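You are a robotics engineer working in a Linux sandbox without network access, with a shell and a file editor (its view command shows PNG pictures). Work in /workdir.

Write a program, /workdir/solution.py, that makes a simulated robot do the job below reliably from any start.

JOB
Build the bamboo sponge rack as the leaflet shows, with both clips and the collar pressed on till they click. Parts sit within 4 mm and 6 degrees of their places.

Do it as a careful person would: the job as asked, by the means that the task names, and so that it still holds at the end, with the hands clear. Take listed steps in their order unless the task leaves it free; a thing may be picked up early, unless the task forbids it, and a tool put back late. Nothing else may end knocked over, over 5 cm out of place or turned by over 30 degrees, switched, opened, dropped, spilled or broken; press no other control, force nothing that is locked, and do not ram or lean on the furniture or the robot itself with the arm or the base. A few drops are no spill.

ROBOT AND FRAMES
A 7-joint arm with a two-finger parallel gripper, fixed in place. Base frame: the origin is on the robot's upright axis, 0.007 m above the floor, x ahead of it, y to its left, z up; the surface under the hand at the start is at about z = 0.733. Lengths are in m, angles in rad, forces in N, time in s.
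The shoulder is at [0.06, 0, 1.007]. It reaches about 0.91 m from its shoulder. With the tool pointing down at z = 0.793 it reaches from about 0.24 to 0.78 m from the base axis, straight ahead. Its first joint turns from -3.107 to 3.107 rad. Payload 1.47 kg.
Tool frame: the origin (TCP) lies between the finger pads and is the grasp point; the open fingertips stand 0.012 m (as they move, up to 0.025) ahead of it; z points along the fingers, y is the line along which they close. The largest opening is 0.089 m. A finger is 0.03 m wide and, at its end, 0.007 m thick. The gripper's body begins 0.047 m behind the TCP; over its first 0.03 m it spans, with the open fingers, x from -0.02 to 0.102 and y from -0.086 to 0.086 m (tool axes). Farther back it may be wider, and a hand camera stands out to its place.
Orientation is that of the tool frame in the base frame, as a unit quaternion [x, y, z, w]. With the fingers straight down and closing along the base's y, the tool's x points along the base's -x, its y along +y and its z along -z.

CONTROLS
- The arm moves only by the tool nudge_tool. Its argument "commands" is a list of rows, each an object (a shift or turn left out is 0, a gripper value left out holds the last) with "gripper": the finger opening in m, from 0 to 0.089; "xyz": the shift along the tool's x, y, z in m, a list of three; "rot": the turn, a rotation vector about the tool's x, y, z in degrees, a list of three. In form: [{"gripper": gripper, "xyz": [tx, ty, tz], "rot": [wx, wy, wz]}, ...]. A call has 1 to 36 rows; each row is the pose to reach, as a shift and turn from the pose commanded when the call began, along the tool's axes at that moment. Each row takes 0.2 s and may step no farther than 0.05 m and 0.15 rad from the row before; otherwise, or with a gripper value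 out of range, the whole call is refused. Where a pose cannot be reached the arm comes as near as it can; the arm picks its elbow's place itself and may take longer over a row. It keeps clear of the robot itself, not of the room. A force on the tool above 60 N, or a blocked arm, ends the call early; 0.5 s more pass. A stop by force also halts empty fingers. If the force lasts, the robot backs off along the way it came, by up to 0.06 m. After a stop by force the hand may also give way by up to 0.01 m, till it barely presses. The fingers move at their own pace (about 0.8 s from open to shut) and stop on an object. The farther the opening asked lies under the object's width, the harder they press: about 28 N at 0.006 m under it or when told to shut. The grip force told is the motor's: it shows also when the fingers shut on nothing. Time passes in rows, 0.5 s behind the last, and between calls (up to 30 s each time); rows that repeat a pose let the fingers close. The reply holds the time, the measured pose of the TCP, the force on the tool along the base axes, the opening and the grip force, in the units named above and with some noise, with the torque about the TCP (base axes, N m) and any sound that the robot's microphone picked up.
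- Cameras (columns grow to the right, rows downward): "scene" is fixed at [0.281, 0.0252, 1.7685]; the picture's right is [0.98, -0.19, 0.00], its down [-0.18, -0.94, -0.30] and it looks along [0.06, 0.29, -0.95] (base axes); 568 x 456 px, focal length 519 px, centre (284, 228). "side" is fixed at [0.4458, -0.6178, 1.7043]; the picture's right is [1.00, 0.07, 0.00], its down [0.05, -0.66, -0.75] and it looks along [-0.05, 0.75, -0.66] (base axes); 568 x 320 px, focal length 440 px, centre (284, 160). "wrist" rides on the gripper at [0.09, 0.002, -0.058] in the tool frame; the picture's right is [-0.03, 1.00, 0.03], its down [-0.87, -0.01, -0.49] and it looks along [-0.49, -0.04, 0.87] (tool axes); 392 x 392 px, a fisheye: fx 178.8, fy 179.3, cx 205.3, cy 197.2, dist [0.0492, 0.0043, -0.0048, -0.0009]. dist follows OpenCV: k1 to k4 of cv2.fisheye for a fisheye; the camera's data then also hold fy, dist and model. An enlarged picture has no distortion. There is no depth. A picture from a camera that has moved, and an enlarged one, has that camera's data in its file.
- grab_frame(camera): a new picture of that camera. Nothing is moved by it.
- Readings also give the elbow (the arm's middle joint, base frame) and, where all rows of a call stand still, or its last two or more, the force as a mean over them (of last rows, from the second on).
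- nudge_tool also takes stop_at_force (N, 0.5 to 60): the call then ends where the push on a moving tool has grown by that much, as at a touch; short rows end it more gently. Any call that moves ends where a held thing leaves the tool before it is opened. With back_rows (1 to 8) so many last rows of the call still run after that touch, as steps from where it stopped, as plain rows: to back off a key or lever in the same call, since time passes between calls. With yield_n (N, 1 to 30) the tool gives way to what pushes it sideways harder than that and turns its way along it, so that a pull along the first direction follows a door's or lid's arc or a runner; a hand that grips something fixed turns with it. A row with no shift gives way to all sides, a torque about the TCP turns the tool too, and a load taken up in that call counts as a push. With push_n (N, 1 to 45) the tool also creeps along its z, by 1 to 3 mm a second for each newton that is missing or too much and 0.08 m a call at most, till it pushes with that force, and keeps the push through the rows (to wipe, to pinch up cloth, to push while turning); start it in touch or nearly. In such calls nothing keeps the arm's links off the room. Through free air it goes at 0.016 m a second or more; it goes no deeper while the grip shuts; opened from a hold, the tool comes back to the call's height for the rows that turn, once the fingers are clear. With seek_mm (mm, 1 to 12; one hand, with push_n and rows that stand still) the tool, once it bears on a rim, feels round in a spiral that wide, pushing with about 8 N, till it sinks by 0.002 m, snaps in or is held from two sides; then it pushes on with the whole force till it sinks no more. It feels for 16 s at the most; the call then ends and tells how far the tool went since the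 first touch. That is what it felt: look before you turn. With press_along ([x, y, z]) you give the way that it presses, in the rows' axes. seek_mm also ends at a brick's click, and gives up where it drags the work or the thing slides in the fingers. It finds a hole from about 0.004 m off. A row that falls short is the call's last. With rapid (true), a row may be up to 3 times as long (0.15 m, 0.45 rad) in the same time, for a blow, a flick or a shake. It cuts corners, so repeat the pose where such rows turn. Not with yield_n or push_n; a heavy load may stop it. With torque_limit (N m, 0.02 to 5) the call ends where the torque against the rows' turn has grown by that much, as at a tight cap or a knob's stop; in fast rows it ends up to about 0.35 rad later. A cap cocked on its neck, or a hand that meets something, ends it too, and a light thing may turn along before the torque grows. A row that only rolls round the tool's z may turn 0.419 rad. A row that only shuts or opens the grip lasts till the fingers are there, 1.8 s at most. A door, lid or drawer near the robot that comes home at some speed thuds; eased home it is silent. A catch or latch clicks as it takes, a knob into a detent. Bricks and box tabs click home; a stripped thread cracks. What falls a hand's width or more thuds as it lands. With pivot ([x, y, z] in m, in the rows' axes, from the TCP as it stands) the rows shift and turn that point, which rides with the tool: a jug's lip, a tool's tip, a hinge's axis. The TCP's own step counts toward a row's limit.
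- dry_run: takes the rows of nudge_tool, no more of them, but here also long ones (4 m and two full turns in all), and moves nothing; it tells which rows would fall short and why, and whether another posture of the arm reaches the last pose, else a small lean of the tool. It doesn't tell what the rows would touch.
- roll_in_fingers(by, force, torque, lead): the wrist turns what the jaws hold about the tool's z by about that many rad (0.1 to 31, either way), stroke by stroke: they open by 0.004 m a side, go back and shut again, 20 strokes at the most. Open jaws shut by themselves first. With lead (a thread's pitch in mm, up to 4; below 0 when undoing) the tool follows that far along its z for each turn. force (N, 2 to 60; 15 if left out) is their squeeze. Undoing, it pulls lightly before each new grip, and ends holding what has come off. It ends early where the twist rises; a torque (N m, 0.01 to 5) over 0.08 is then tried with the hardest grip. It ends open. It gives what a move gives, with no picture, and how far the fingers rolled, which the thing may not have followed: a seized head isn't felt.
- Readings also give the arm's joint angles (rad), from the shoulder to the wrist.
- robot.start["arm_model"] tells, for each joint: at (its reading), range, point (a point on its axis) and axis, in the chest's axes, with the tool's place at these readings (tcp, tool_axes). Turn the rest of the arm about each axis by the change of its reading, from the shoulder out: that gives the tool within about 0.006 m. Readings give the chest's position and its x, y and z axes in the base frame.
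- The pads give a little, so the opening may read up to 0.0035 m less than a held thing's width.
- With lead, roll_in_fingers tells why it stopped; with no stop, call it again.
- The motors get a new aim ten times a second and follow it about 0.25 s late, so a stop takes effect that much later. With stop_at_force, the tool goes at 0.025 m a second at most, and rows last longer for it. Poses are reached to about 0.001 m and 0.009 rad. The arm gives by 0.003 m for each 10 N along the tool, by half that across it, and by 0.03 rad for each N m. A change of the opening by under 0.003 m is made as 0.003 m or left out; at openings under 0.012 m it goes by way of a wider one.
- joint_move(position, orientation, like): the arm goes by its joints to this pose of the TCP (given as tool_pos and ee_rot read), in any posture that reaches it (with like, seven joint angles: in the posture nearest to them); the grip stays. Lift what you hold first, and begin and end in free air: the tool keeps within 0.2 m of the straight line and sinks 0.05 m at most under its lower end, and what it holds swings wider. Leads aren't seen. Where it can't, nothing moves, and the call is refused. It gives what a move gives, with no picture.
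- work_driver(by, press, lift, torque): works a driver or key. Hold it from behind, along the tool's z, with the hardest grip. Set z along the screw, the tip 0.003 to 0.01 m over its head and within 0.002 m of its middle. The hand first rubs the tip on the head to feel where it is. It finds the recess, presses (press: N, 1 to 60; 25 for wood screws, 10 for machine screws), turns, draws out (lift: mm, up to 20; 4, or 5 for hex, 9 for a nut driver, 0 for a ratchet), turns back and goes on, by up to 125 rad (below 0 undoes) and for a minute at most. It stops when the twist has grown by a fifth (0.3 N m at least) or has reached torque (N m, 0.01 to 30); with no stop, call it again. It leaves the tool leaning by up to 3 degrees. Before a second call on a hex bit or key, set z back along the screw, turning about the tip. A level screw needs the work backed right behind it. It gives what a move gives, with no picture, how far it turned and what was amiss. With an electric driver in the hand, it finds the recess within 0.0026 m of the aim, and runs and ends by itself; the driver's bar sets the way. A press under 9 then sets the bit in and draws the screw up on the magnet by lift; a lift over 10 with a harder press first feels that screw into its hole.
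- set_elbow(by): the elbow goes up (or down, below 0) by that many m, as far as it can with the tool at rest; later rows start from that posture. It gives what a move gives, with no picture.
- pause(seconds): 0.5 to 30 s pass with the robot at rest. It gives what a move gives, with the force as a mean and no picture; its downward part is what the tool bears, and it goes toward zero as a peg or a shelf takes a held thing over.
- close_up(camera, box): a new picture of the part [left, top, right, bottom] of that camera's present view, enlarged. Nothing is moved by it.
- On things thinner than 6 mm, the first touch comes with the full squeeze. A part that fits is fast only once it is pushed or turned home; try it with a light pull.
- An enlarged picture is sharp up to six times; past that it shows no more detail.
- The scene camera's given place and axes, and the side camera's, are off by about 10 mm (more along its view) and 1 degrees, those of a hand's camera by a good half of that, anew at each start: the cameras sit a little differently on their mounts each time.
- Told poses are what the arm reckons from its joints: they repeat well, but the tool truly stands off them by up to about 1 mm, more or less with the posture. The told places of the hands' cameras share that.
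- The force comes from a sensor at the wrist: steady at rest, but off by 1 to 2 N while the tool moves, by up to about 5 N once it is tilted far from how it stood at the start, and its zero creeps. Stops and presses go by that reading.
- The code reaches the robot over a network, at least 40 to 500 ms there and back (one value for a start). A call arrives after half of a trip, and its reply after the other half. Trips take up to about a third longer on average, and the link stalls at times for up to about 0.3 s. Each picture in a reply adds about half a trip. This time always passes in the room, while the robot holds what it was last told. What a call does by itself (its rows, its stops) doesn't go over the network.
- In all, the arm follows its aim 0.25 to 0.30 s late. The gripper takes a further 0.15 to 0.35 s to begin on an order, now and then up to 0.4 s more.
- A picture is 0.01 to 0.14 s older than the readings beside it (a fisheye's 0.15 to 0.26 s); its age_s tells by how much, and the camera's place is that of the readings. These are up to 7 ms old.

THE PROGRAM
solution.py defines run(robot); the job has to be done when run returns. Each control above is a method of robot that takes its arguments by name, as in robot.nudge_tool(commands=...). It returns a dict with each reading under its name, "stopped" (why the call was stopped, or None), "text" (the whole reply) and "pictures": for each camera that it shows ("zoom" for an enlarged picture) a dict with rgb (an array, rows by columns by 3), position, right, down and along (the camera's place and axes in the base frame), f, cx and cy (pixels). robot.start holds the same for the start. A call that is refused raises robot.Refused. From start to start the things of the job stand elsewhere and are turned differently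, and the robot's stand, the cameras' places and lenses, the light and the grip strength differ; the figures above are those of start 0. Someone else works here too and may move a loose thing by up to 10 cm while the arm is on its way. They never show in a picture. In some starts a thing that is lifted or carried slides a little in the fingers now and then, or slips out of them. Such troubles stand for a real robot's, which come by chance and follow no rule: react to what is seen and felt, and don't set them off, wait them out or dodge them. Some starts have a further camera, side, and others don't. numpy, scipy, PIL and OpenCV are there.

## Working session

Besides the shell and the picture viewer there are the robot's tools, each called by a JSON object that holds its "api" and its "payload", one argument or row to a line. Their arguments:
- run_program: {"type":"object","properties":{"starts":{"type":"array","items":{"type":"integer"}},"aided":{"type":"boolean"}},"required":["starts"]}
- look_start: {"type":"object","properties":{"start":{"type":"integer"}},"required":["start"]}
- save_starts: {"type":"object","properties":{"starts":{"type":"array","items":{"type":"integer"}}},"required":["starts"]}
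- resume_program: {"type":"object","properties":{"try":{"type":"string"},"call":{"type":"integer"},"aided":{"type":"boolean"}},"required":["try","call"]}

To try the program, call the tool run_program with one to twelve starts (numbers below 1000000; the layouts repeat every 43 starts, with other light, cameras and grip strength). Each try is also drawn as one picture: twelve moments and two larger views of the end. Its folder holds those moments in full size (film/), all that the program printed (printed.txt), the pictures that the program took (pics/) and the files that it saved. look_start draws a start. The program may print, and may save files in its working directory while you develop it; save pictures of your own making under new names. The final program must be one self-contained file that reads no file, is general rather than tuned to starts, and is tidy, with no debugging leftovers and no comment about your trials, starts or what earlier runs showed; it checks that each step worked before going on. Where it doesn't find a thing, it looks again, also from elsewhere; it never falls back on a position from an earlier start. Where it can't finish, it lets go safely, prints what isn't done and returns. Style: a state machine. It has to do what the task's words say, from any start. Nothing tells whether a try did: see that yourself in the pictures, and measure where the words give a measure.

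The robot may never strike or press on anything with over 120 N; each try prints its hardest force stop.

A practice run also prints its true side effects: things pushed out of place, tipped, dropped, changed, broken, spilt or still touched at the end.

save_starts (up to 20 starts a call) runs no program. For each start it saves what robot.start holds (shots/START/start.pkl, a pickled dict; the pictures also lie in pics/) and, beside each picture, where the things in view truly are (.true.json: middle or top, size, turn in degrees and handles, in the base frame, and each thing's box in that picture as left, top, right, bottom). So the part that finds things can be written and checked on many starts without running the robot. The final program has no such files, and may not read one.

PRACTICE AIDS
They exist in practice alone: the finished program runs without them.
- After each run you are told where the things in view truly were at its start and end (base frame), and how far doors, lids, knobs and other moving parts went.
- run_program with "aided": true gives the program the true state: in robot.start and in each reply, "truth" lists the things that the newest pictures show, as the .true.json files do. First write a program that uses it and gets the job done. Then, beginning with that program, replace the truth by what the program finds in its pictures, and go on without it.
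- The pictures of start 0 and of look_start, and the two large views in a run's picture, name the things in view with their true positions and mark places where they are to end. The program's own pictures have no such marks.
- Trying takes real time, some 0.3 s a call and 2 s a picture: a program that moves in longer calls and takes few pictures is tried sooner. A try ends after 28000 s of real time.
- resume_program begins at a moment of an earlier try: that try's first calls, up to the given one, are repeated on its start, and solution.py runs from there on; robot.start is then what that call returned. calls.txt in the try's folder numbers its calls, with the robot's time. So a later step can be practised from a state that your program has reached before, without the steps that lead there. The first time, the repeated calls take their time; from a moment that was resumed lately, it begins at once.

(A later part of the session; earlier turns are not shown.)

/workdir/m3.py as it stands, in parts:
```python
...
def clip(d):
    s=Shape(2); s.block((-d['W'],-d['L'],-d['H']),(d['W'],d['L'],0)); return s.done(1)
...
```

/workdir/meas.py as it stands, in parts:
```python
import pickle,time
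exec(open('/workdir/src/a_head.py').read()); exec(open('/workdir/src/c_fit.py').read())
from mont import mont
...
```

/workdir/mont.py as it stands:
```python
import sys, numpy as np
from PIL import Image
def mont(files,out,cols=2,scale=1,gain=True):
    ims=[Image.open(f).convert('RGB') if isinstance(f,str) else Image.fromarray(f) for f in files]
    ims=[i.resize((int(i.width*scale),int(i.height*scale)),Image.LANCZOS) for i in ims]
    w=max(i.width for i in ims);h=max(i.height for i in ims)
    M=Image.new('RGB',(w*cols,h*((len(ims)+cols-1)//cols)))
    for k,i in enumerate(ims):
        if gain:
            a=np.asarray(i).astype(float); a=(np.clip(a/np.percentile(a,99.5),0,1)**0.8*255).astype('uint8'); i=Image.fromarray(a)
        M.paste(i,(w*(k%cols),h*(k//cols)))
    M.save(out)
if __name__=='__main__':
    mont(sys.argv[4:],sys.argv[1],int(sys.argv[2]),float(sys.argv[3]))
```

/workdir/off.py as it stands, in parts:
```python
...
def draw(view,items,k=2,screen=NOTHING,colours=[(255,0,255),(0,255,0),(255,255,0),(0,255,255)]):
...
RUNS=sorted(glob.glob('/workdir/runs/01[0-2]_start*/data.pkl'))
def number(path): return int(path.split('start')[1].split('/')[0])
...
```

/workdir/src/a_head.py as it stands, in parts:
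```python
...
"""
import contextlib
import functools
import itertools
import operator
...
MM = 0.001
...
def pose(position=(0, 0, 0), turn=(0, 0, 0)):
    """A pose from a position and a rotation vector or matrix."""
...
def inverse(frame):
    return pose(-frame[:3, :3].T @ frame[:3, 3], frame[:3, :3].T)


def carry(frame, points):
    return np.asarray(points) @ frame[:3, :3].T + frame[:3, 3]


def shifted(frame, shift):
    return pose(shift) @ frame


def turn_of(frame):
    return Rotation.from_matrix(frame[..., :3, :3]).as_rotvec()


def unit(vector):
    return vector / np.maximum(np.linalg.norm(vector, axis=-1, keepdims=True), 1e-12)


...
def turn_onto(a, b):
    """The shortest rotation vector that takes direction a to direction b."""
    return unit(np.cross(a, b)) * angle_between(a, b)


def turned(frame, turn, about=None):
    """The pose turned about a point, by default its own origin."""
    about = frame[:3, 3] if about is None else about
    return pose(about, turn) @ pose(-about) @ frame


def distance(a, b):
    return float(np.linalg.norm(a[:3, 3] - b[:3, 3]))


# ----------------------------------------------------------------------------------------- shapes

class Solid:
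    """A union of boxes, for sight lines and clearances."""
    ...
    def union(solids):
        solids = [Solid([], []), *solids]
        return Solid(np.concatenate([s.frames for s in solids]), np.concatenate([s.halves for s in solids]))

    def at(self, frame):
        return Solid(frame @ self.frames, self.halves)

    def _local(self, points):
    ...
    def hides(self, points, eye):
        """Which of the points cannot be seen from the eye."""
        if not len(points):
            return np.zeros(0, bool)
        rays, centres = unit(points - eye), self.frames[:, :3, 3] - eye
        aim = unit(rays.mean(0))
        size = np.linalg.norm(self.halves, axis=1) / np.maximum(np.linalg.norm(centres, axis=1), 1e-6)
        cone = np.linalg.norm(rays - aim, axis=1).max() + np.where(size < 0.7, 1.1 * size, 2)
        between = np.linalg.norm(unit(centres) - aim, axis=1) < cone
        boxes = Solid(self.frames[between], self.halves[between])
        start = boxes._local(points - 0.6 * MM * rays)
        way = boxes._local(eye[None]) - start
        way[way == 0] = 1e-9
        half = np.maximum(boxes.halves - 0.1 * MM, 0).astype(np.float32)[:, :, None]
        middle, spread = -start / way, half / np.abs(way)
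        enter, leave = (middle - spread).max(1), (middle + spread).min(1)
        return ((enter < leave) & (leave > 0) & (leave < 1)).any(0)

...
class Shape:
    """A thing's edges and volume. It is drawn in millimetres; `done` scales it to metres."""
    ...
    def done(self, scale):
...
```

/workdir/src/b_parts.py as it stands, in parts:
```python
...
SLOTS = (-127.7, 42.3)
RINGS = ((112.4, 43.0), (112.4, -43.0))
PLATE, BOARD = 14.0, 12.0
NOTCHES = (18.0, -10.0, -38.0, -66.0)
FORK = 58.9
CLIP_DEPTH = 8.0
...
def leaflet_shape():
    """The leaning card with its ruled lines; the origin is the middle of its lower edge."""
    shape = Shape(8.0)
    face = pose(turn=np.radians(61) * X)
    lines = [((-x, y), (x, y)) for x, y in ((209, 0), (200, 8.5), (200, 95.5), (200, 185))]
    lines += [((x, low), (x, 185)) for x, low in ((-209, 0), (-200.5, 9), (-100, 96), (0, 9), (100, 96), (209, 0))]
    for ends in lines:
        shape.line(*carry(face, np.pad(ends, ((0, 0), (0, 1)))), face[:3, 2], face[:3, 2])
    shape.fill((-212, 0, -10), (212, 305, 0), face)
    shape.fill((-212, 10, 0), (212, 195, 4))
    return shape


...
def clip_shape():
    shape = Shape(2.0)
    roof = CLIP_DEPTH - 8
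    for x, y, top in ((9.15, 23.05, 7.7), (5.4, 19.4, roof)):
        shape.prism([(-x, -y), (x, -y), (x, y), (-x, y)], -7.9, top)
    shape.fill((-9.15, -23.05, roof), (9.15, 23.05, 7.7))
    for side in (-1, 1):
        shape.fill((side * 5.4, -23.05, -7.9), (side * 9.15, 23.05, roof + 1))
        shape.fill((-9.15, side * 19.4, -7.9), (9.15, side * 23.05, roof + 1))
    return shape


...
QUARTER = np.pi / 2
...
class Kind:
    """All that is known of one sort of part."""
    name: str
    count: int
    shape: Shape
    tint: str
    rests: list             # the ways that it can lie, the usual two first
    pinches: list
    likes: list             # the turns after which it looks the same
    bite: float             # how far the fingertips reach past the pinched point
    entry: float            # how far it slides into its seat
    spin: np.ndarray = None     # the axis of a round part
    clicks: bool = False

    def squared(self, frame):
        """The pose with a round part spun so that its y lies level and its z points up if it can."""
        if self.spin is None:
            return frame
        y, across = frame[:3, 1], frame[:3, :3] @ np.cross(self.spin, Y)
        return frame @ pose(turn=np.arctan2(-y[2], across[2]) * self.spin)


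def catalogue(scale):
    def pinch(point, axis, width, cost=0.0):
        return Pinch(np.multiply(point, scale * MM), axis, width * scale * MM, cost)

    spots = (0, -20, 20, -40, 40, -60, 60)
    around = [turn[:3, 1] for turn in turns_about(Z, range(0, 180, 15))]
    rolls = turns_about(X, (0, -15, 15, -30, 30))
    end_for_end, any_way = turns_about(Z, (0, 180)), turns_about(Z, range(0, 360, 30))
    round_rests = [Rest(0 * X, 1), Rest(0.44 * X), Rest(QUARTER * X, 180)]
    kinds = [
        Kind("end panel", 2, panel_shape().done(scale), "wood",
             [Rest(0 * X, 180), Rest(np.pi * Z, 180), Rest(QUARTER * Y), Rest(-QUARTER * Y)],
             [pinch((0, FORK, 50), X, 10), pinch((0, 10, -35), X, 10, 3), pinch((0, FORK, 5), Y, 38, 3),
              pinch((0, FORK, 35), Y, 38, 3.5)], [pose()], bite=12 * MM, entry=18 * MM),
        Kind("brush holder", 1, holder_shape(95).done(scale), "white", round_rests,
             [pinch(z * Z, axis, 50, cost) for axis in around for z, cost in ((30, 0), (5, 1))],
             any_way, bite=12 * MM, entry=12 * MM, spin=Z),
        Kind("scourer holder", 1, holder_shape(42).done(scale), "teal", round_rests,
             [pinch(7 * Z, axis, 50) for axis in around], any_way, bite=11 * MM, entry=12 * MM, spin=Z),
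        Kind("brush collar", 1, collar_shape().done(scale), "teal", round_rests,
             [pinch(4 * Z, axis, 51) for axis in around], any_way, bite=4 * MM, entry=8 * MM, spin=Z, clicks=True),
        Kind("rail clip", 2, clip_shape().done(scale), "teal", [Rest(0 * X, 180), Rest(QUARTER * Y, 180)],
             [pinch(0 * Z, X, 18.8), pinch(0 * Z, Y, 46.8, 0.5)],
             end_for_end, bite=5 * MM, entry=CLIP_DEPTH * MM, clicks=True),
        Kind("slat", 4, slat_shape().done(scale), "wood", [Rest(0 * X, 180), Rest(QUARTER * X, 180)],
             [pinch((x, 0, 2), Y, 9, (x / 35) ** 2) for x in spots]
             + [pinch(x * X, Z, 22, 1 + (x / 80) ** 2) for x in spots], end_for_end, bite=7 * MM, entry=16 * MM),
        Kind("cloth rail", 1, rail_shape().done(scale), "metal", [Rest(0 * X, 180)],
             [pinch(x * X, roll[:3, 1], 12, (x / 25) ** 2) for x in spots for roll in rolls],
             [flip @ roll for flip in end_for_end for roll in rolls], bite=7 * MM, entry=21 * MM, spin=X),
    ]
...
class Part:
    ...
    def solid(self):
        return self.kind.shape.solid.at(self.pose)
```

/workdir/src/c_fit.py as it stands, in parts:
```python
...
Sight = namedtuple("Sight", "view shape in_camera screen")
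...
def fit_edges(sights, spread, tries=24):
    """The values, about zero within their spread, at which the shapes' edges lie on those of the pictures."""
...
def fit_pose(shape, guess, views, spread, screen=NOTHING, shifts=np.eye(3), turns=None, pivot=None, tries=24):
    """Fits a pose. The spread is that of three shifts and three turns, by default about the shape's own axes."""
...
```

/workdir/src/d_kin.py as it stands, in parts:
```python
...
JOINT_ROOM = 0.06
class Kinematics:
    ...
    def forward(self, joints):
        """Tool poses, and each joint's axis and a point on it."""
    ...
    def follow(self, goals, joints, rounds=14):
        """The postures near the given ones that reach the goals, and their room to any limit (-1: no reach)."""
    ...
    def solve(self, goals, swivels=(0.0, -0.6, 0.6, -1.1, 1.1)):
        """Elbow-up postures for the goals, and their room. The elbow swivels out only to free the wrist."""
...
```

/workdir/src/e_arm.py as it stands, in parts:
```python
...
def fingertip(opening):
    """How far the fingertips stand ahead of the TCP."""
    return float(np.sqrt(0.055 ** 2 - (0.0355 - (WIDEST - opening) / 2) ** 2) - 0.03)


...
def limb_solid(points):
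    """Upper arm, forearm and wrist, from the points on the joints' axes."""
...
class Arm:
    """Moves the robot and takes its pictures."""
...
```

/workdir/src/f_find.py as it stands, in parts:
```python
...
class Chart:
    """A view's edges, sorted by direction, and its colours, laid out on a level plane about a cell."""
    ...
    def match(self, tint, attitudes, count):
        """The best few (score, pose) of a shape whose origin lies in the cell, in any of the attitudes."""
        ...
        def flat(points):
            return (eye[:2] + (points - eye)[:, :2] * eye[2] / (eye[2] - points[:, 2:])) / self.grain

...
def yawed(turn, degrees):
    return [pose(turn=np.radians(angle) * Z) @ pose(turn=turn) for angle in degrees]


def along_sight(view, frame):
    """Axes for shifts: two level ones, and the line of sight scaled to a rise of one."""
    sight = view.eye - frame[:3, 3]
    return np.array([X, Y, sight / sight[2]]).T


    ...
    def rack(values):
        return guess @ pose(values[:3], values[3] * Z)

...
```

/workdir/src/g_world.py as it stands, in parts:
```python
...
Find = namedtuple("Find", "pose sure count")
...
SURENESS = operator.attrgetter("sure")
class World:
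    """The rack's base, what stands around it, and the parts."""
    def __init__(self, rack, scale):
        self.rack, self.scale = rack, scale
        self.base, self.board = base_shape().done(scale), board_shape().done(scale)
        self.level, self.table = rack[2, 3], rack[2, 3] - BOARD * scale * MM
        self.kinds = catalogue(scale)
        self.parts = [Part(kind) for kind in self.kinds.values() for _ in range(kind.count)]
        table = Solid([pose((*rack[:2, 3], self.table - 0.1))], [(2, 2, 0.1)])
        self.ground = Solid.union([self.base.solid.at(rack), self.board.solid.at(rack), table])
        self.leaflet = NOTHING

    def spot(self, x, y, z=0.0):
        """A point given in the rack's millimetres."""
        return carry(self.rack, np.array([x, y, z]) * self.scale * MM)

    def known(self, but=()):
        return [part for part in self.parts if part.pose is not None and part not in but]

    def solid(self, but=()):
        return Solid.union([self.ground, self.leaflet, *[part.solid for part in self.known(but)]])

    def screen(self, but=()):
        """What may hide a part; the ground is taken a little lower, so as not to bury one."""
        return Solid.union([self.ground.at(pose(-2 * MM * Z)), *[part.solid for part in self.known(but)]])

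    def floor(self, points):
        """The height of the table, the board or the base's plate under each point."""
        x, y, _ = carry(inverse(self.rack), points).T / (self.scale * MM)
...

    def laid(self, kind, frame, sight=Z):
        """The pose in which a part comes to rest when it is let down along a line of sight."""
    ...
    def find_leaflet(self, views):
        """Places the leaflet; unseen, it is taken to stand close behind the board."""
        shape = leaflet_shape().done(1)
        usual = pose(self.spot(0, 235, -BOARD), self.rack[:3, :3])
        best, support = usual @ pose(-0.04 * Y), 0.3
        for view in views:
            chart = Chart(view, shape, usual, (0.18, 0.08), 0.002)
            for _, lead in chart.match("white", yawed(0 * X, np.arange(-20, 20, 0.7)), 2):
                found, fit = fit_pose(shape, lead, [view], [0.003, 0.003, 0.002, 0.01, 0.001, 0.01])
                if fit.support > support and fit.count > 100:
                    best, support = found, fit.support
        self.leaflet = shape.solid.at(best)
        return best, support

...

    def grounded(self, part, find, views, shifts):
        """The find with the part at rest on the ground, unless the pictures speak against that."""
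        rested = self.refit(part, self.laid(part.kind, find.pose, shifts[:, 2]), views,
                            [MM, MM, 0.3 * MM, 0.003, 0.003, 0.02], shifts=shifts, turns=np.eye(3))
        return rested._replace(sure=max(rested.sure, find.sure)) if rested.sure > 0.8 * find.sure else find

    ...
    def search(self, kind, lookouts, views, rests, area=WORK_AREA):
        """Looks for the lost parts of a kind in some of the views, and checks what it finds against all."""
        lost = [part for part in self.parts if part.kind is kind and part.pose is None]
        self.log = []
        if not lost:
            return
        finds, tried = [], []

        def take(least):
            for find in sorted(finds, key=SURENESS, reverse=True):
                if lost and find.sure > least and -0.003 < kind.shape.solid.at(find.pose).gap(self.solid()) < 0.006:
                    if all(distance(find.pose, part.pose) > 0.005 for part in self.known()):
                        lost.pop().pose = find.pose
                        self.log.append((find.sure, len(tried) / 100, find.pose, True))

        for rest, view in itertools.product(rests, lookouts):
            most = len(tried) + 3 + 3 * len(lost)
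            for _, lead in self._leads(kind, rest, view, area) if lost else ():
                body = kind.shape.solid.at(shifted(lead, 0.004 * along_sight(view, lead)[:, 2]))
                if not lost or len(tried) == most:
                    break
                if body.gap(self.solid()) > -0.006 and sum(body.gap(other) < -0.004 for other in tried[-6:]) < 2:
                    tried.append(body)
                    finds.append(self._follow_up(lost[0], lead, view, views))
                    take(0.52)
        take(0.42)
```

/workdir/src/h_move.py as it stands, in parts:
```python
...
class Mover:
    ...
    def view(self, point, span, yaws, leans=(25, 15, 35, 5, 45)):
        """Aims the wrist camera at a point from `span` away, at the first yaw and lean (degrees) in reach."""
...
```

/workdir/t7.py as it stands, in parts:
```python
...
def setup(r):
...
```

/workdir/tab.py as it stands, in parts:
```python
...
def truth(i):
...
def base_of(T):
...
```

View /tmp/m.png

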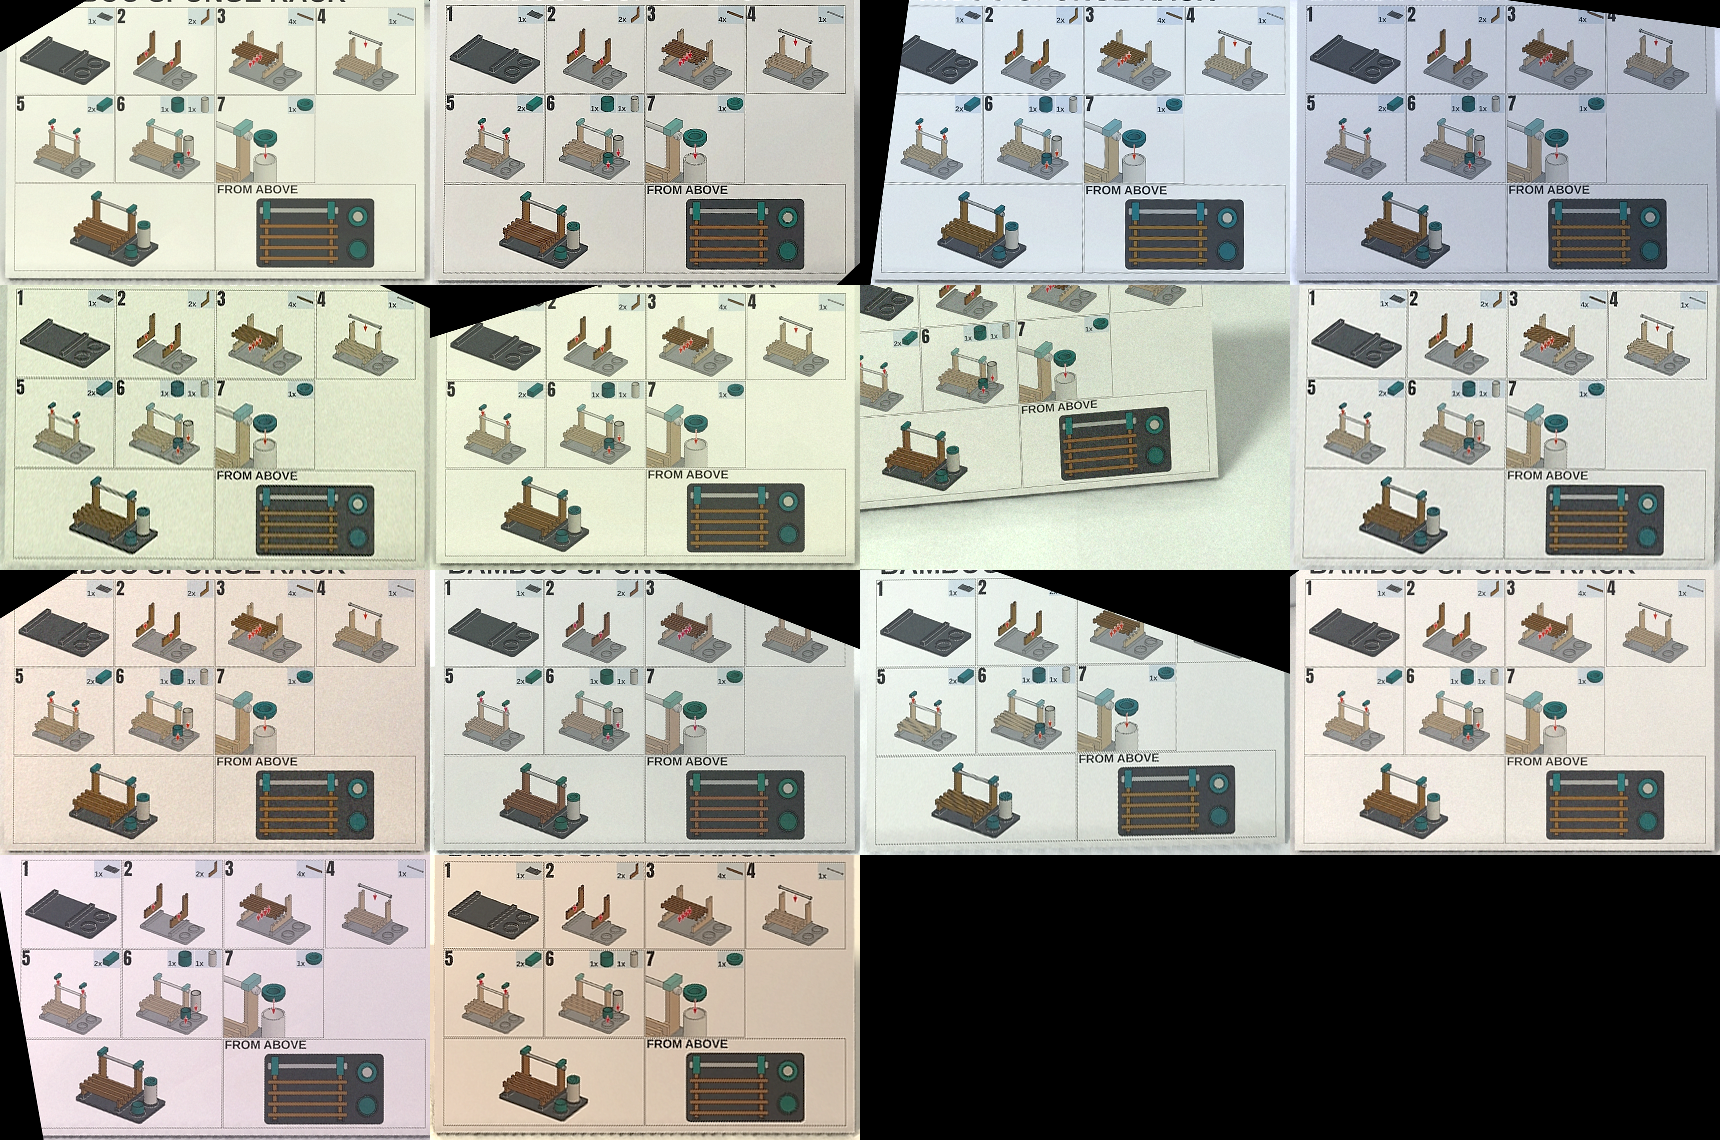

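```bash
cd /workdir
cat > t10.py <<'E'
from t7 import *
r=[r for r in RUNS if number(r)==2][0]
D,W,V,F=setup(r); L,s=W.find_leaflet(D['leaflet']); print(s,(inverse(W.rack)@L)[:3,3])
v=D['leaflet'][0]; shape=leaflet_shape().done(1)
usual = pose(W.spot(0, 235, -BOARD), W.rack[:3, :3])
chart = Chart(v, shape, usual, (0.22, 0.12), 0.002)
it=[]
for sc, lead in chart.match("white", yawed(0 * X, np.arange(-20, 20, 0.7)), 4):
    found, fit = fit_pose(shape, lead, [v], [0.003, 0.003, 0.002, 0.01, 0.001, 0.01]); print(sc,fit.support,fit.count,(inverse(W.rack)@found)[:3,3]*1e3); it.append((shape,found))
mont([draw(v,it[:1],2)],'/tmp/m.png',1,.4,False)
E
python3 t10.py; cat t8.py
```

```text
0.3 [-0.    0.18 -0.01]
0.31937500834465027 0.1518146189190399 314 [-54.1  261.14 -10.89]
0.3050000071525574 0.19840623449354963 314 [-52.15 243.14  -7.98]
0.23925000429153442 0.21231751296074414 314 [-51.05 235.33  -5.94]
0.23743125796318054 0.2520517738647075 314 [-58.44 278.9  -13.38]
from t7 import *
ims=[]
for arg in sys.argv[1:]:
    n,name=arg.split(':'); n=int(n); r=[r for r in RUNS if number(r)==n][0]
    D,W,V,F=setup(r); T=tab.truth(n)[1]; name=[k for k in W.kinds if name in k][-1]; print([ (round(f.support,2),f.values*1e3) for f in F])
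    k=W.kinds[name]; parts=[p for p in W.parts if p.kind is k]
    for t,p in zip([t for t in T if t['name']==name],parts):
        P=pose(t['centre'],np.radians(t['yaw'])*Z)
        f,sure,_=W.refit(p,P,V,[.0015]*3+[.02]*3)
        print(n,name,'from truth',round(sure,2),(inverse(P)@f)[:3,3]*1e3,[round(W.refit(p,f,[v],[.001]*3+[.02]*3).sure,2) for v in V])
        for v in V:
            u=v.project(f[:3,3])
            if v.holds(u): a=np.maximum(u-45,0).astype(int)*3; ims.append(draw(v,[(k.shape,f)],3,W.screen())[a[1]:a[1]+270,a[0]:a[0]+270])
if ims: mont(ims,'/tmp/a.png',6,1,False)
```

View /tmp/m.png

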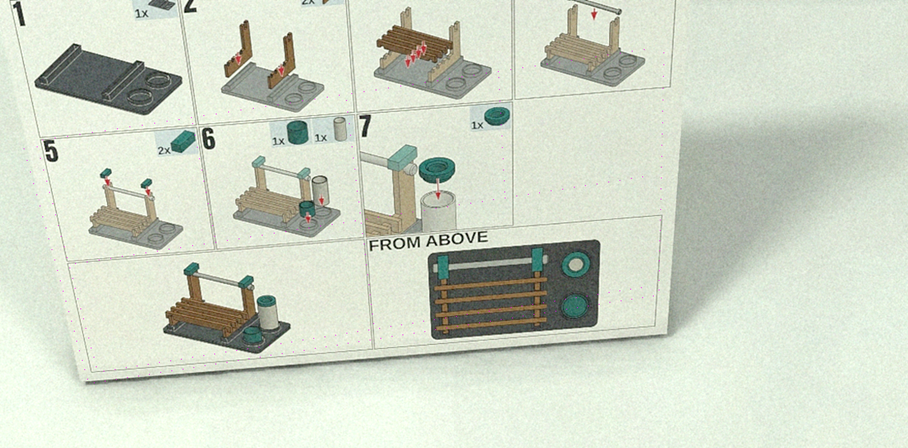

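```bash
cd /workdir && cat > t10.py <<'E'
from t7 import *
def one(r):
    D,W,V,F=setup(r)
    v=D['leaflet'][0]; shape=leaflet_shape().done(1); shape.softness=1.5
    usual = pose(W.spot(0, 235, -BOARD), W.rack[:3, :3])
    chart = Chart(v, shape, usual, (0.18, 0.1), 0.002)
    o=f'{number(r)} '
    for sc, lead in chart.match("white", yawed(0 * X, np.arange(-20, 20, 0.7)), 4):
        found, fit = fit_pose(shape, lead, [v], [0.005, 0.005, 0.012, 0.04, 0.002, 0.015],shifts=along_sight(v,lead),tries=100); o+=f" | {sc:.2f} {fit.support:.2f} {((inverse(W.rack)@found)[:3,3]*1e3).round()} {np.degrees(fit.values[3]):.1f}"
    return o
from multiprocessing import Pool
with Pool(2) as p:
    for o in p.imap(one,RUNS): print(o,flush=True)
E
python3 t10.py
```

```text
0  | 0.39 0.44 [ 30. 246. -11.] 0.9 | 0.37 0.75 [ 32. 251.  -3.] -0.8 | 0.29 0.45 [ 30. 253.  12.] 2.6 | 0.26 0.43 [ 31. 264.  23.] 1.3
2  | 0.32 0.35 [-52. 244.   4.] 1.6 | 0.31 0.61 [-54. 240.   1.] 0.1 | 0.24 0.56 [-54. 240.  -1.] 0.2 | 0.24 0.34 [-54. 257.  25.] 1.4
5  | 0.44 0.65 [  6. 180.  -5.] -0.6 | 0.31 0.63 [  6. 180.  -4.] -0.5 | 0.29 0.19 [-86. 189. -18.] -2.0 | 0.26 0.43 [  9. 154. -53.] -0.2
10  | 0.38 0.71 [ 94. 215.  -2.] -0.2 | 0.33 0.74 [ 94. 213.  -2.] -1.1 | 0.31 0.67 [ 88. 226. -25.] -1.7 | 0.31 0.47 [129. 219. -24.] -1.6
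13  | 0.28 0.79 [-80. 246.  -5.] -0.2 | 0.26 0.33 [-79. 255.  25.] 3.2 | 0.25 0.45 [ 18. 255.  -1.] 0.2 | 0.25 0.29 [-76. 235. -20.] 5.5
15  | 0.48 0.75 [ -5. 253.  -4.] -1.0 | 0.30 0.47 [ -7. 266.  16.] -1.4 | 0.30 0.43 [ -7. 278.  30.] 0.3 | 0.28 0.43 [ -7. 278.  31.] -0.2
17  | 0.46 0.58 [-36. 209.  -5.] -0.6 | 0.31 0.35 [-30. 234.  26.] -4.2 | 0.27 0.10 [-136.  223.   -8.] 1.9 | 0.27 0.14 [-123.  235.   -2.] -0.8
18  | 0.45 0.73 [-49. 230.  -2.] -1.0 | 0.31 0.39 [-13. 231. -16.] -1.5 | 0.30 0.32 [-49. 217. -19.] -4.5 | 0.30 0.40 [-80. 243. -14.] 0.2
44  | 0.37 0.57 [-73. 248.   1.] -0.4 | 0.34 0.37 [-73. 258.   0.] -4.6 | 0.30 0.30 [-78. 288.   6.] -4.1 | 0.27 0.36 [-72. 263.   7.] -3.9
47  | 0.37 0.56 [-94. 224.  -6.] -0.8 | 0.34 0.63 [-94. 224.  -6.] -1.0 | 0.31 0.38 [-62. 233. -19.] -1.6 | 0.28 0.33 [  5. 231.  -8.] -0.7
49  | 0.48 0.67 [ 31. 224.  -6.] -0.1 | 0.32 0.41 [ 66. 234. -22.] -1.6 | 0.32 0.40 [ 96. 233. -16.] -1.0 | 0.31 0.46 [-69. 220. -12.] 1.0
57  | 0.42 0.71 [ 19. 251.  -1.] -0.8 | 0.37 0.71 [ 19. 251.  -1.] -0.8 | 0.24 0.27 [ 23. 280.  10.] 2.2 | 0.23 0.14 [-74. 321. -12.] 2.4
59  | 0.32 0.82 [-124.  219.   12.] -0.6 | 0.30 0.45 [-26. 234.  -4.] -0.7 | 0.30 0.82 [-125.  226.    0.] -0.4 | 0.26 0.20 [-116.  220.  -18.] -1.8
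8  | 0.46 0.73 [ 64. 218.  -3.] -1.0 | 0.37 0.57 [ 64. 222.  -7.] -1.1 | 0.35 0.30 [ 73. 266.   5.] -8.8 | 0.34 0.73 [ 63. 217.  -3.] -1.0
```

```bash
cd /workdir && python3 - <<'E'
import re
def sub(path,a,b,count=1):
    s=open(path).read(); assert a in s,(path,a); open(path,'w').write(s.replace(a,b,count))
open('ed.py','w').write('''def sub(path,a,b,count=1):
    path='/workdir/src/'+path if not path.startswith('/') else path
    s=open(path).read(); assert a in s,(path,a); assert count!=1 or s.count(a)==1,('many',a); open(path,'w').write(s.replace(a,b))
''')
from ed import sub
sub('a_head.py','import contextlib\nimport functools','import contextlib\nimport enum\nimport functools')
sub('a_head.py','''    def at(self, frame):
        return Solid(frame @ self.frames, self.halves)
''','''    def __getitem__(self, which):
        return Solid(self.frames[which], self.halves[which])

    def at(self, frame):
        return Solid(frame @ self.frames, self.halves)
''')
sub('a_head.py','''        between = np.linalg.norm(unit(centres) - aim, axis=1) < cone
        boxes = Solid(self.frames[between], self.halves[between])
''','''        boxes = self[np.linalg.norm(unit(centres) - aim, axis=1) < cone]
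''')
sub('a_head.py','''    return float(np.linalg.norm(a[:3, 3] - b[:3, 3]))
''','''    return float(np.linalg.norm(a[:3, 3] - b[:3, 3]))


def within(a, b, metres, degrees):
    return distance(a, b) < metres and np.linalg.norm(turn_of(inverse(a) @ b)) < np.radians(degrees)
''')
sub('b_parts.py','shape = Shape(8.0)','shape = Shape(8.0, softness=1.5)')
sub('b_parts.py','''    shape = Shape(2.0)
    roof''','''    shape = Shape(2.0, softness=1.4)
    roof''')
sub('b_parts.py','''        return frame @ pose(turn=np.arctan2(-y[2], across[2]) * self.spin)
''','''        return frame @ pose(turn=np.arctan2(-y[2], across[2]) * self.spin)

    def nearest(self, target, frame):
        """Of the poses that look like the target, the one nearest to the given frame."""
        goal = max((target @ like for like in self.likes), key=lambda goal: (goal * frame)[:3, :3].sum())
        if self.spin is None:
            return goal
        swing = turn_onto(frame[:3, :3] @ self.spin, goal[:3, :3] @ self.spin)
        return pose(goal[:3, 3], turned(frame, swing)[:3, :3])
''')
sub('b_parts.py','spots = (0, -20, 20, -40, 40, -60, 60)','spots = (0, -20, 20, -40, 40, -60, 60, -90, 90)')
sub('b_parts.py','[pinch(0 * Z, X, 18.8), pinch(0 * Z, Y, 46.8, 0.5)]','[pinch(0 * Z, Y, 46.8), pinch(0 * Z, X, 18.8, 0.5)]')
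sub('b_parts.py','''        return self.kind.shape.solid.at(self.pose)
''','''        return self.kind.shape.solid.at(self.pose)


@dataclass(eq=False)
class Seat:
    """A part's place in the rack's frame. It rests on the parts of other seats, or else on the base."""
    kind: Kind
    place: np.ndarray
    on: tuple = ()
    part: Part = None


def leaflet_seats(kinds, scale):
    """The seats in the order that the leaflet fills them."""
    def seat(name, x, y, z, *on):
        return Seat(kinds[name], pose(np.array([x, y, z]) * scale * MM), on)

    middle = np.mean(SLOTS)
    panels = [seat("end panel", x, 0, PLATE + 70) for x in SLOTS]
    brush = seat("brush holder", *RINGS[0], PLATE + 47.5)
    return [*panels,
            *[seat("slat", middle, y, PLATE + 45, *panels) for y in NOTCHES],
            seat("cloth rail", middle, FORK, PLATE + 125, *panels),
            *[seat("rail clip", x, FORK, PLATE + 148 - CLIP_DEPTH, panel) for x, panel in zip(SLOTS, panels)],
            seat("scourer holder", *RINGS[1], PLATE + 21), brush,
            seat("brush collar", *RINGS[0], PLATE + 96, brush)]
''')
sub('g_world.py','''        table = Solid([pose((*rack[:2, 3], self.table - 0.1))], [(2, 2, 0.1)])
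        self.ground = Solid.union([self.base.solid.at(rack), self.board.solid.at(rack), table])
''','''        self.seats = leaflet_seats(self.kinds, scale)
        table = Solid([pose((*rack[:2, 3], self.table - 0.1))], [(2, 2, 0.1)])
        base, board = self.base.solid.at(rack), self.board.solid.at(rack)
        self.slabs, self.ridges = Solid.union([base[0], board[0], table]), Solid.union([base[1:], board[1:]])
''')
sub('g_world.py','''    def solid(self, but=()):
        return Solid.union([self.ground, self.leaflet, *[part.solid for part in self.known(but)]])
''','''    def loose(self, but=()):
        return self.known([*but, *[seat.part for seat in self.seats]])

    def lost(self, kind):
        return [part for part in self.parts if part.kind is kind and part.pose is None]

    def clutter(self, but=()):
        """All that stands on the table, the board and the base's plate."""
        return Solid.union([self.ridges, self.leaflet, *[part.solid for part in self.known(but)]])

    def solid(self, but=()):
        return Solid.union([self.slabs, self.clutter(but)])
''')
sub('g_world.py','''        return Solid.union([self.ground.at(pose(-2 * MM * Z)), *[part.solid for part in self.known(but)]])
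''','''        ground = Solid.union([self.slabs, self.ridges]).at(pose(-2 * MM * Z))
        return Solid.union([ground, *[part.solid for part in self.known(but)]])
''')
sub('g_world.py','self.spot(0, 235, -BOARD)','self.spot(0, 235, -3)')
sub('g_world.py','''            for _, lead in chart.match("white", yawed(0 * X, np.arange(-20, 20, 0.7)), 2):
                found, fit = fit_pose(shape, lead, [view], [0.003, 0.003, 0.002, 0.01, 0.001, 0.01])
''','''            for _, lead in chart.match("white", yawed(0 * X, np.arange(-20, 20, 0.7)), 3):
                found, fit = fit_pose(shape, lead, [view], [0.005, 0.005, 0.008, 0.03, 0.002, 0.015],
                                      shifts=along_sight(view, lead), tries=100)
''')
sub('g_world.py','''        lost = [part for part in self.parts if part.kind is kind and part.pose is None]
''','''        lost = self.lost(kind)
''')
sub('g_world.py','for find in sorted(finds, key=SURENESS, reverse=True):','for find in sorted(finds, key=lambda find: -find.sure - 0.06 * find.pose[2, 2]):')
sub('g_world.py','''    def grounded(self''','''    def locate(self, seat, views):
        """A seat's pose, from where the views show the base and the parts that it rests on."""
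        nominal = self.rack @ seat.place
        bearers = [(self.base, pose(), None)] + [(other.kind.shape, other.place, other.part) for other in seat.on]

        def bearer(values, number):
            frame = shifted(turned(self.rack, values[3:6], nominal[:3, 3]), values[:3]) @ bearers[number][1]
            return frame @ pose(*values.reshape(-1, 2, 3)[number]) if number else frame

        def sight(view, number):
            front, (shape, _, part) = inverse(view.camera), bearers[number]
            return Sight(view, shape, lambda values: front @ bearer(values, number), self.screen(but=[part]))

        sights = [sight(view, number) for view in views for number in range(len(bearers))]
        fit = fit_edges(sights, [1.5 * MM] * 3 + [0.005] * 3 + ([0.5 * MM] * 3 + [0.006] * 3) * len(seat.on), 40)
        if not seat.on:
            return Find(bearer(fit.values, 0) @ seat.place, fit.support, fit.count)
        offsets = [(seat.place - other.place)[:3, 3] * (0, 1, 1) for other in seat.on]
        ends = np.array([bearer(fit.values, number) @ pose(offset) for number, offset in enumerate(offsets, 1)])
        swing = turn_onto(ends[0, :3, 0], (ends[-1] - ends[0])[:3, 3])
        return Find(pose(ends[:, :3, 3].mean(0), turned(ends[0], swing)[:3, :3]), fit.support, fit.count)

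    def grounded(self''')
E
cat > src/i_grasp.py <<'E'
# ----------------------------------------------------------------------------------------- grasps

HOVER = 0.055       # the hand looks at a part from this far over its grasp
STEEPEST = np.radians(62)
PLAYS = (16 * MM, 10 * MM, 6 * MM)      # how much wider than a part the fingers open, the more the better

Pick = namedtuple("Pick", "cost tool width")
Plan = namedtuple("Plan", "cost part hold width opening release goal")
Plan.__doc__ = "How to hold a part, the openings before the grasp and after the release, and the pose it is to get."


def way_out(tool):
    """The way up between the fingers."""
    return unit(Z - tool[2, 1] * tool[:3, 1])


def lean_of(tools):
    return np.arccos(np.clip(-tools[..., 2, 2], -1, 1))


class Planner:
    """Chooses grasps that leave the hand room both where a part lies and where it is to go."""

    def __init__(self, arm, world):
        self.arm, self.world = arm, world
        self.hand = functools.cache(functools.partial(hand_solid, mount=arm.mount))
        self.column = Solid([pose(arm.kinematics.shoulder - 0.2 * Z)], [(0.12, 0.12, 0.32)])

    def _picks(self, part):
        """The tool's poses for taking the part, each as deep as the floor allows."""
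        kind = part.kind
        for pinch, side, degrees in itertools.product(kind.pinches, (1, -1), range(-60, 61, 15)):
            across, lean = side * part.pose[:3, :3] @ pinch.axis, np.radians(degrees)
            up = unit(Z - across[2] * across)
            along = np.sin(lean) * np.cross(across, up) - np.cos(lean) * up
            if -along[2] < np.cos(STEEPEST):
                continue
            tool = pose(carry(part.pose, pinch.point) + (kind.bite - fingertip(pinch.width)) * along,
                        np.array([np.cross(across, along), across, along]).T)
            least = max(0.0, MM - self.hand(pinch.width).at(tool).gap(self.world.slabs)) / up[2]
            blind = unit(part.pose[:3, :3] @ (pinch.point * (1, 1, 0))) @ tool[:3, 0] > 0.3
            for back in (least, least + 3 * MM):
                if back < kind.bite + 0.015 * abs(np.sin(lean)):
                    cost = pinch.cost + 2 * lean_of(tool) ** 2 + back / (5 * MM) + 2 * blind
                    yield Pick(cost, shifted(tool, back * up), pinch.width)

    def _postures(self, tools, rise):
        """Postures for the poses, and their room there and `rise` above."""
        joints, room = self.arm.kinematics.solve(tools)
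        return joints, np.minimum(room, self.arm.kinematics.follow(shifted(tools, rise * Z), joints, 6)[1])

    def _crowding(self, tool, joints, width, clutter):
        """The cost of what stands near the hand on its way to a pose, and the best opening for that way."""
        limbs = limb_solid(self.arm.kinematics.forward(joints[None])[2][0])
        if limbs.gap(clutter) < 0.01 or self.hand(width).at(tool).gap(self.column) < 0:
            return np.inf, width
        options = []
        for rank, play in enumerate(PLAYS):
            hand = self.hand(width + play)
            gap = Solid.union([hand.at(shifted(tool, rise * way_out(tool))) for rise in (0, 0.03)]).gap(clutter, 0.007)
            clear = gap > MM and hand.at(tool).gap(self.world.slabs) > 0
            options.append((0.6 * rank + 3 * (1 - gap / 0.007) ** 2 if clear else np.inf, width + play))
            if options[-1][0] < 0.6 * (rank + 1):
                break
        return min(options)

    def plan(self, part, goals):
        """The best way to bring the part to one of the goals, or None."""
        kind, clutter = part.kind, self.world.clutter(but=[part])
        picks = list(self._picks(part))
        if not picks or not goals:
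            return None
        pick_tools = np.array([pick.tool for pick in picks])
        pick_joints, pick_room = self._postures(pick_tools, HOVER)
        tools = np.array(goals) @ (inverse(part.pose) @ pick_tools)[:, None]
        costs = np.array([[pick.cost] for pick in picks]) + (12 if kind.clicks else 4) * lean_of(tools) ** 2
        costs[(lean_of(tools) > STEEPEST) | (pick_room < JOINT_ROOM)[:, None]] = np.inf

        @functools.cache
        def at_pick(number):
            _, tool, width = picks[number]
            if self.hand(width + 4 * MM).at(tool).gap(part.solid, 0.004) < 0.8 * MM:
                return np.inf, width
            return self._crowding(tool, pick_joints[number], width, clutter)

        best = Plan(np.inf, *[None] * 6)
        order = np.argsort(costs, axis=None)[:np.isfinite(costs).sum()]
        while len(order) and costs.flat[order[0]] < best.cost:
            batch, order = np.unravel_index(order[:60], costs.shape), order[60:]
            for i, j, joints, room in zip(*batch, *self._postures(tools[batch], HOVER)):
                cost = costs[i, j] + 0.1 * np.abs(joints - pick_joints[i]).max()
                cost += abs(joints[2]) + abs(pick_joints[i, 2]) + 3 * max(0, 0.3 - min(room, pick_room[i]))
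                if room > JOINT_ROOM and cost < best.cost and cost + at_pick(i)[0] < best.cost:
                    crowding, release = self._crowding(tools[i, j], joints, picks[i].width, clutter)
                    plan = Plan(cost + at_pick(i)[0] + crowding, part, inverse(pick_tools[i]) @ part.pose,
                                picks[i].width, at_pick(i)[1], release, goals[j])
                    best = min(best, plan, key=COST)
        return best if best.part else None

    def to_seat(self, part, seat):
        return self.plan(part, [self.world.rack @ seat.place @ like for like in part.kind.likes])

    def free_places(self, part, turns):
        """Poses on bare spots of the board in easy reach, with the part turned from upright as given."""
        world, shape = self.world, part.kind.shape
        clutter = Solid.union([world.clutter(but=[part]), world.slabs[0]])
        spots = [world.spot(x, y) for x in range(-360, 361, 30) for y in range(-115, 126, 30)]

        def merit(spot):
            room = Solid([pose(spot)], [(MM, MM, 0.2)]).gap(clutter, 0.07)
            return room - 0.2 * abs(np.linalg.norm((spot - self.arm.kinematics.shoulder)[:2]) - 0.48)

        places = []
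        for spot in sorted(spots, key=merit, reverse=True)[:60]:
            if len(places) < 40 and all(np.linalg.norm((place[:3, 3] - spot)[:2]) > 0.05 for place in places):
                for attitude in itertools.chain(*[yawed(turn, range(0, 360, 30)) for turn in turns]):
                    place = shifted(attitude, spot - carry(attitude, shape.corners)[:, 2].min() * Z)
                    on_board = np.abs(world.floor(carry(place, 1.2 * shape.corners)) - world.level).max() < MM
                    if on_board and shape.solid.at(place).gap(clutter) > 0.012:
                        places.append(place)
        return places

    def to_regrasp(self, part, seat):
        """A way to set the part down so that a second grasp can seat it, or None."""
        for turns in ([0 * X], part.kind.halfway):
            places = self.free_places(part, turns)
            for _ in range(5):
                plan = self.plan(part, places)
                if plan is None:
                    break
                lying, part.pose = part.pose, plan.goal
                onward, part.pose = self.to_seat(part, seat), lying
                if onward:
                    return plan
                places = [place for place in places if place is not plan.goal]
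        return None

    def to_clear(self, part):
        """A way to take a neighbour away from a part that the hand cannot get at, or None."""
        for other in sorted(self.world.loose(but=[part]), key=lambda other: part.solid.gap(other.solid, 0.2))[:3]:
            places = self.free_places(other, [turn_of(other.pose)])
            plan = self.plan(other, [place for place in places if distance(place, part.pose) > 0.15])
            if plan:
                return plan
        return None


E
python3 - <<'E'
from ed import sub
sub('i_grasp.py','''and the pose it is to get."
''','''and the pose it is to get."
COST = operator.attrgetter("cost")
''')
sub('b_parts.py','''    spin: np.ndarray = None ''','''    halfway: tuple = (QUARTER * Y, -QUARTER * Y)    # the turns in which it is set down on its way to upright
    spin: np.ndarray = None ''')
sub('b_parts.py','bite=12 * MM, entry=18 * MM),','bite=12 * MM, entry=18 * MM, halfway=()),')
E
cat > tp.py <<'E'
"""offline planner test on true layouts"""
import os; os.environ['OMP_NUM_THREADS']=os.environ['OPENBLAS_NUM_THREADS']='1'
from off import *
class FakeRobot:
    def __init__(s,st): s.start=st
    def grab_frame(s,camera): return s.start
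def true_world(n):
    for m in (n,n+43):
        s,T=tab.truth(m)
        if len(T)>=14: break
    b=tab.base_of(T); p=[t for t in T if t['name']=='end panel'][0]; sc=p['size'][2]/.140
    W=World(pose([*b['centre'][:2],b['foot_top_z'][0]],np.radians(b['yaw'])*Z),sc)
    W.leaflet=leaflet_shape().done(1).solid.at(W.rack@pose((0,.215,-.003)))
    for t in T:
        if t['name'] in W.kinds:
            k=W.kinds[t['name']]; P=pose(t['centre'],np.radians(t['yaw'])*Z)
            if t['tilt'] and t['tilt']>60 and k.name!='cloth rail': P=P@pose(turn=QUARTER*X)
            if W.lost(k): W.lost(k)[0].pose=W.laid(k,P)
    return s,W
def one(n):
    s,W=true_world(n); arm=Arm(FakeRobot(s)); P=Planner(arm,W); o=f'{n}:'; t=time.time()
    for seat in W.seats:
        parts=[p for p in W.loose() if p.kind is seat.kind]
        if not parts: o+=f' [{seat.kind.name} unseen]'; continue
        for _ in range(3):
            plans=[x for p in parts if (x:=P.to_seat(p,seat))]
            if plans: break
            x=next((x for p in parts if (x:=P.to_regrasp(p,seat))),None); w='REGRASP'
            if not x: x=P.to_clear(parts[0]); w='CLEAR'
            if not x: break
            o+=f" {w}({x.part.kind.name[-4:]} {x.cost:.1f} L{np.degrees(lean_of(x.part.pose@inverse(x.hold))):.0f}/{np.degrees(lean_of(x.goal@inverse(x.hold))):.0f})"; x.part.pose=x.goal
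        if not plans: o+=f' FAIL({seat.kind.name})'; continue
        x=min(plans,key=COST); a,b=[np.degrees(lean_of(T@inverse(x.hold))) for T in (x.part.pose,x.goal)]
        o+=f" {seat.kind.name[-4:]} {x.cost:.1f}"+(f" L{a:.0f}/{b:.0f}" if max(a,b)>3 else '')+(f" p{(x.opening-x.width)*1e3:.0f}/{(x.release-x.width)*1e3:.0f}" if min(x.opening,x.release)-x.width<.015 else '')+(f" w{x.width*1e3:.0f}" if seat.kind.name in('rail clip',) or abs(x.width-seat.kind.pinches[0].width)>.002 else '')+','
        x.part.pose=x.goal; seat.part=x.part
    return o+f' {time.time()-t:.0f}s'
if __name__=='__main__':
    from multiprocessing import Pool
    with Pool(2) as p:
        for o in p.imap(one,list(map(int,sys.argv[1:])) or range(20)): print(o,flush=True)
E
python3 --version; time python3 tp.py 0 16
```

```text
Python 3.13.15
0: anel 0.4, anel 1.8, slat 0.2 L4/4, slat 2.9, slat 4.6, slat 1.6, rail 0.2 L4/0, clip 0.1 w45, clip 0.1 w45, lder 0.0, lder 0.1, llar 0.0, 5s
16: anel 0.5, anel 1.3, slat 0.0, slat 1.7, REGRASP(slat 10.7 L30/60) slat 6.2 L45/45 p16/10, REGRASP(slat 7.5 L45/45) slat 5.4 L60/30 p16/6, rail 0.2 L4/0, clip 0.1 w44, clip 0.9 w44, lder 0.1, lder 0.4, llar 0.0, 4s
real	0m5.945s
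user	0m9.595s
sys	0m0.170s
```

```bash
cd /workdir && time python3 tp.py
```

```text
0: anel 0.4, anel 1.8, slat 0.2 L4/4, slat 2.9, slat 4.6, slat 1.6, rail 0.2 L4/0, clip 0.1 w45, clip 0.1 w45, lder 0.0, lder 0.1, llar 0.0, 6s
1: anel 0.8, anel 1.4, slat 0.1, slat 1.6, slat 1.7, slat 4.4 L15/15 p16/6, rail 0.2 L4/0, clip 0.1 w45, clip 1.5 L15/15 w45, lder 0.1, lder 0.1, llar 0.0, 4s
2: anel 0.6, anel 1.3, slat 0.1, slat 1.9, slat 2.6 L15/15 p16/6, slat 12.3 L45/45 p16/10, rail 3.7 L18/16 p10/16, clip 1.6 w18, clip 7.8 L30/30 p6/16 w44, lder 0.0, lder 0.2, llar 0.5 L23/5, 4s
3: anel 0.9, anel 1.3, slat 0.1, slat 1.9, slat 1.9, slat 5.2 L15/15 p16/6, rail 0.1 L4/3, clip 0.1 w44, clip 0.1 w44, lder 0.1, lder 0.0, llar 0.1, 4s
4: anel 0.3, anel 1.4, slat 0.1, slat 1.6, slat 1.6, slat 2.9 L15/15 p16/6, rail 0.8 L4/3 p10/16, clip 0.1 w45, clip 1.5 w18, lder 0.0, lder 0.1, llar 0.1, 3s
5: anel 0.4, anel 1.5, slat 0.1, slat 1.7, slat 1.7, slat 5.2, rail 0.2 L4/0, clip 0.1 w44, clip 0.1 w44, lder 0.0, lder 0.1, llar 0.8 L17/9, 3s
6: anel 0.6, anel 1.6, slat 0.1, slat 1.7, slat 1.9, slat 4.6, rail 0.1 L4/3, clip 0.1 w46, clip 0.1 w46, lder 0.0, lder 0.5 L15/15, llar 0.0, 4s
7: anel 0.9, anel 1.3, slat 0.1, slat 1.7, slat 1.7, slat 4.8 L15/15 p16/6, rail 0.1 L4/3, clip 0.1 w44, clip 0.1 w44, lder 0.1, lder 0.5 L15/15, llar 0.0, 4s
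8: anel 0.9, anel 1.3, slat 0.1, slat 1.7, slat 4.0 p10/10, slat 5.1 L15/15 p16/6, rail 0.2 L4/0, clip 0.1 w44, clip 0.1 w44, lder 0.1, lder 0.0, llar 1.0 L15/15, 4s
9: anel 0.7, anel 1.5, slat 0.1, slat 1.9, slat 1.9, slat 9.3 L30/30 p16/10, rail 0.2 L4/0, clip 0.1 w43, clip 2.7 L15/15 w17, lder 0.0, lder 0.1, llar 0.0, 4s
10: anel 1.5, anel 0.6, slat 0.1, slat 1.6, slat 1.6, slat 5.7 L15/15 p16/6, rail 1.0 L3/2, clip 1.5 L15/15 w45, CLEAR(lder 0.4 L15/15) CLEAR(lder 0.0 L0/0) CLEAR(lder 0.0 L0/0) FAIL(rail clip) lder 0.0, lder 0.0, llar 0.0, 8s
11: anel 1.0, anel 1.1, slat 0.1, slat 1.7, slat 1.7, slat 12.5 L45/45 p16/10, rail 0.2 L4/0, clip 0.1 w44, clip 0.3 w44, lder 0.6 L15/15, lder 0.1, llar 0.0, 4s
12: anel 0.5, anel 1.3, slat 0.1, slat 1.6, slat 1.6, slat 4.6, rail 0.3 L11/3, clip 0.1 w45, clip 0.1 w45, lder 0.1, lder 0.1, llar 0.0, 4s
13: anel 0.5, anel 1.3, slat 0.1, slat 1.9, slat 2.5 L15/15 p16/6, slat 11.9 L45/45 p16/10, rail 1.3 L11/0, clip 0.1 w44, clip 1.5 w18, lder 0.0, lder 0.5 L15/15, llar 0.0, 4s
14: anel 0.7, anel 1.6, slat 0.1, slat 1.7, slat 1.7, slat 5.1 L15/15 p16/6, rail 0.2 L4/0, clip 0.7 w45, clip 1.6 w18, lder 0.4 L15/5, lder 0.0, llar 0.0, 4s
15: anel 0.7, anel 1.9 L15/15, slat 0.1, slat 1.9, slat 1.9, slat 1.9, rail 0.2 L4/0, clip 0.1 w43, clip 0.1 w43, lder 0.0, lder 0.1, llar 0.1, 3s
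16: anel 0.5, anel 1.3, slat 0.0, slat 1.7, REGRASP(slat 10.7 L30/60) slat 6.2 L45/45 p16/10, REGRASP(slat 7.5 L45/45) slat 5.4 L60/30 p16/6, rail 0.2 L4/0, clip 0.1 w44, clip 0.9 w44, lder 0.1, lder 0.4, llar 0.0, 4s
17: anel 1.3 p10/16, anel 1.5, slat 0.1, slat 1.6, slat 1.6, slat 5.0, rail 0.2 L4/0, clip 0.1 w45, clip 2.6 L15/15 w18, lder 0.0, lder 0.5 L15/15, llar 0.0, 3s
18: anel 1.3, anel 0.5, slat 0.1, slat 1.7, slat 1.7, slat 18.3 L45/45, rail 1.0 L6/2, clip 0.1 w46, clip 2.6 L15/15 w19, lder 0.5 L15/15, lder 3.8 L45/45, llar 0.0, 5s
19: anel 0.6, anel 1.5, slat 0.1, slat 3.2, slat 3.6 p10/16, slat 1.7, rail 0.2 L4/0, clip 0.1 w46, clip 1.0 w46, lder 0.1, lder 0.5 L15/15, llar 0.0, 4s
real	0m43.413s
user	1m21.120s
sys	0m0.228s
```

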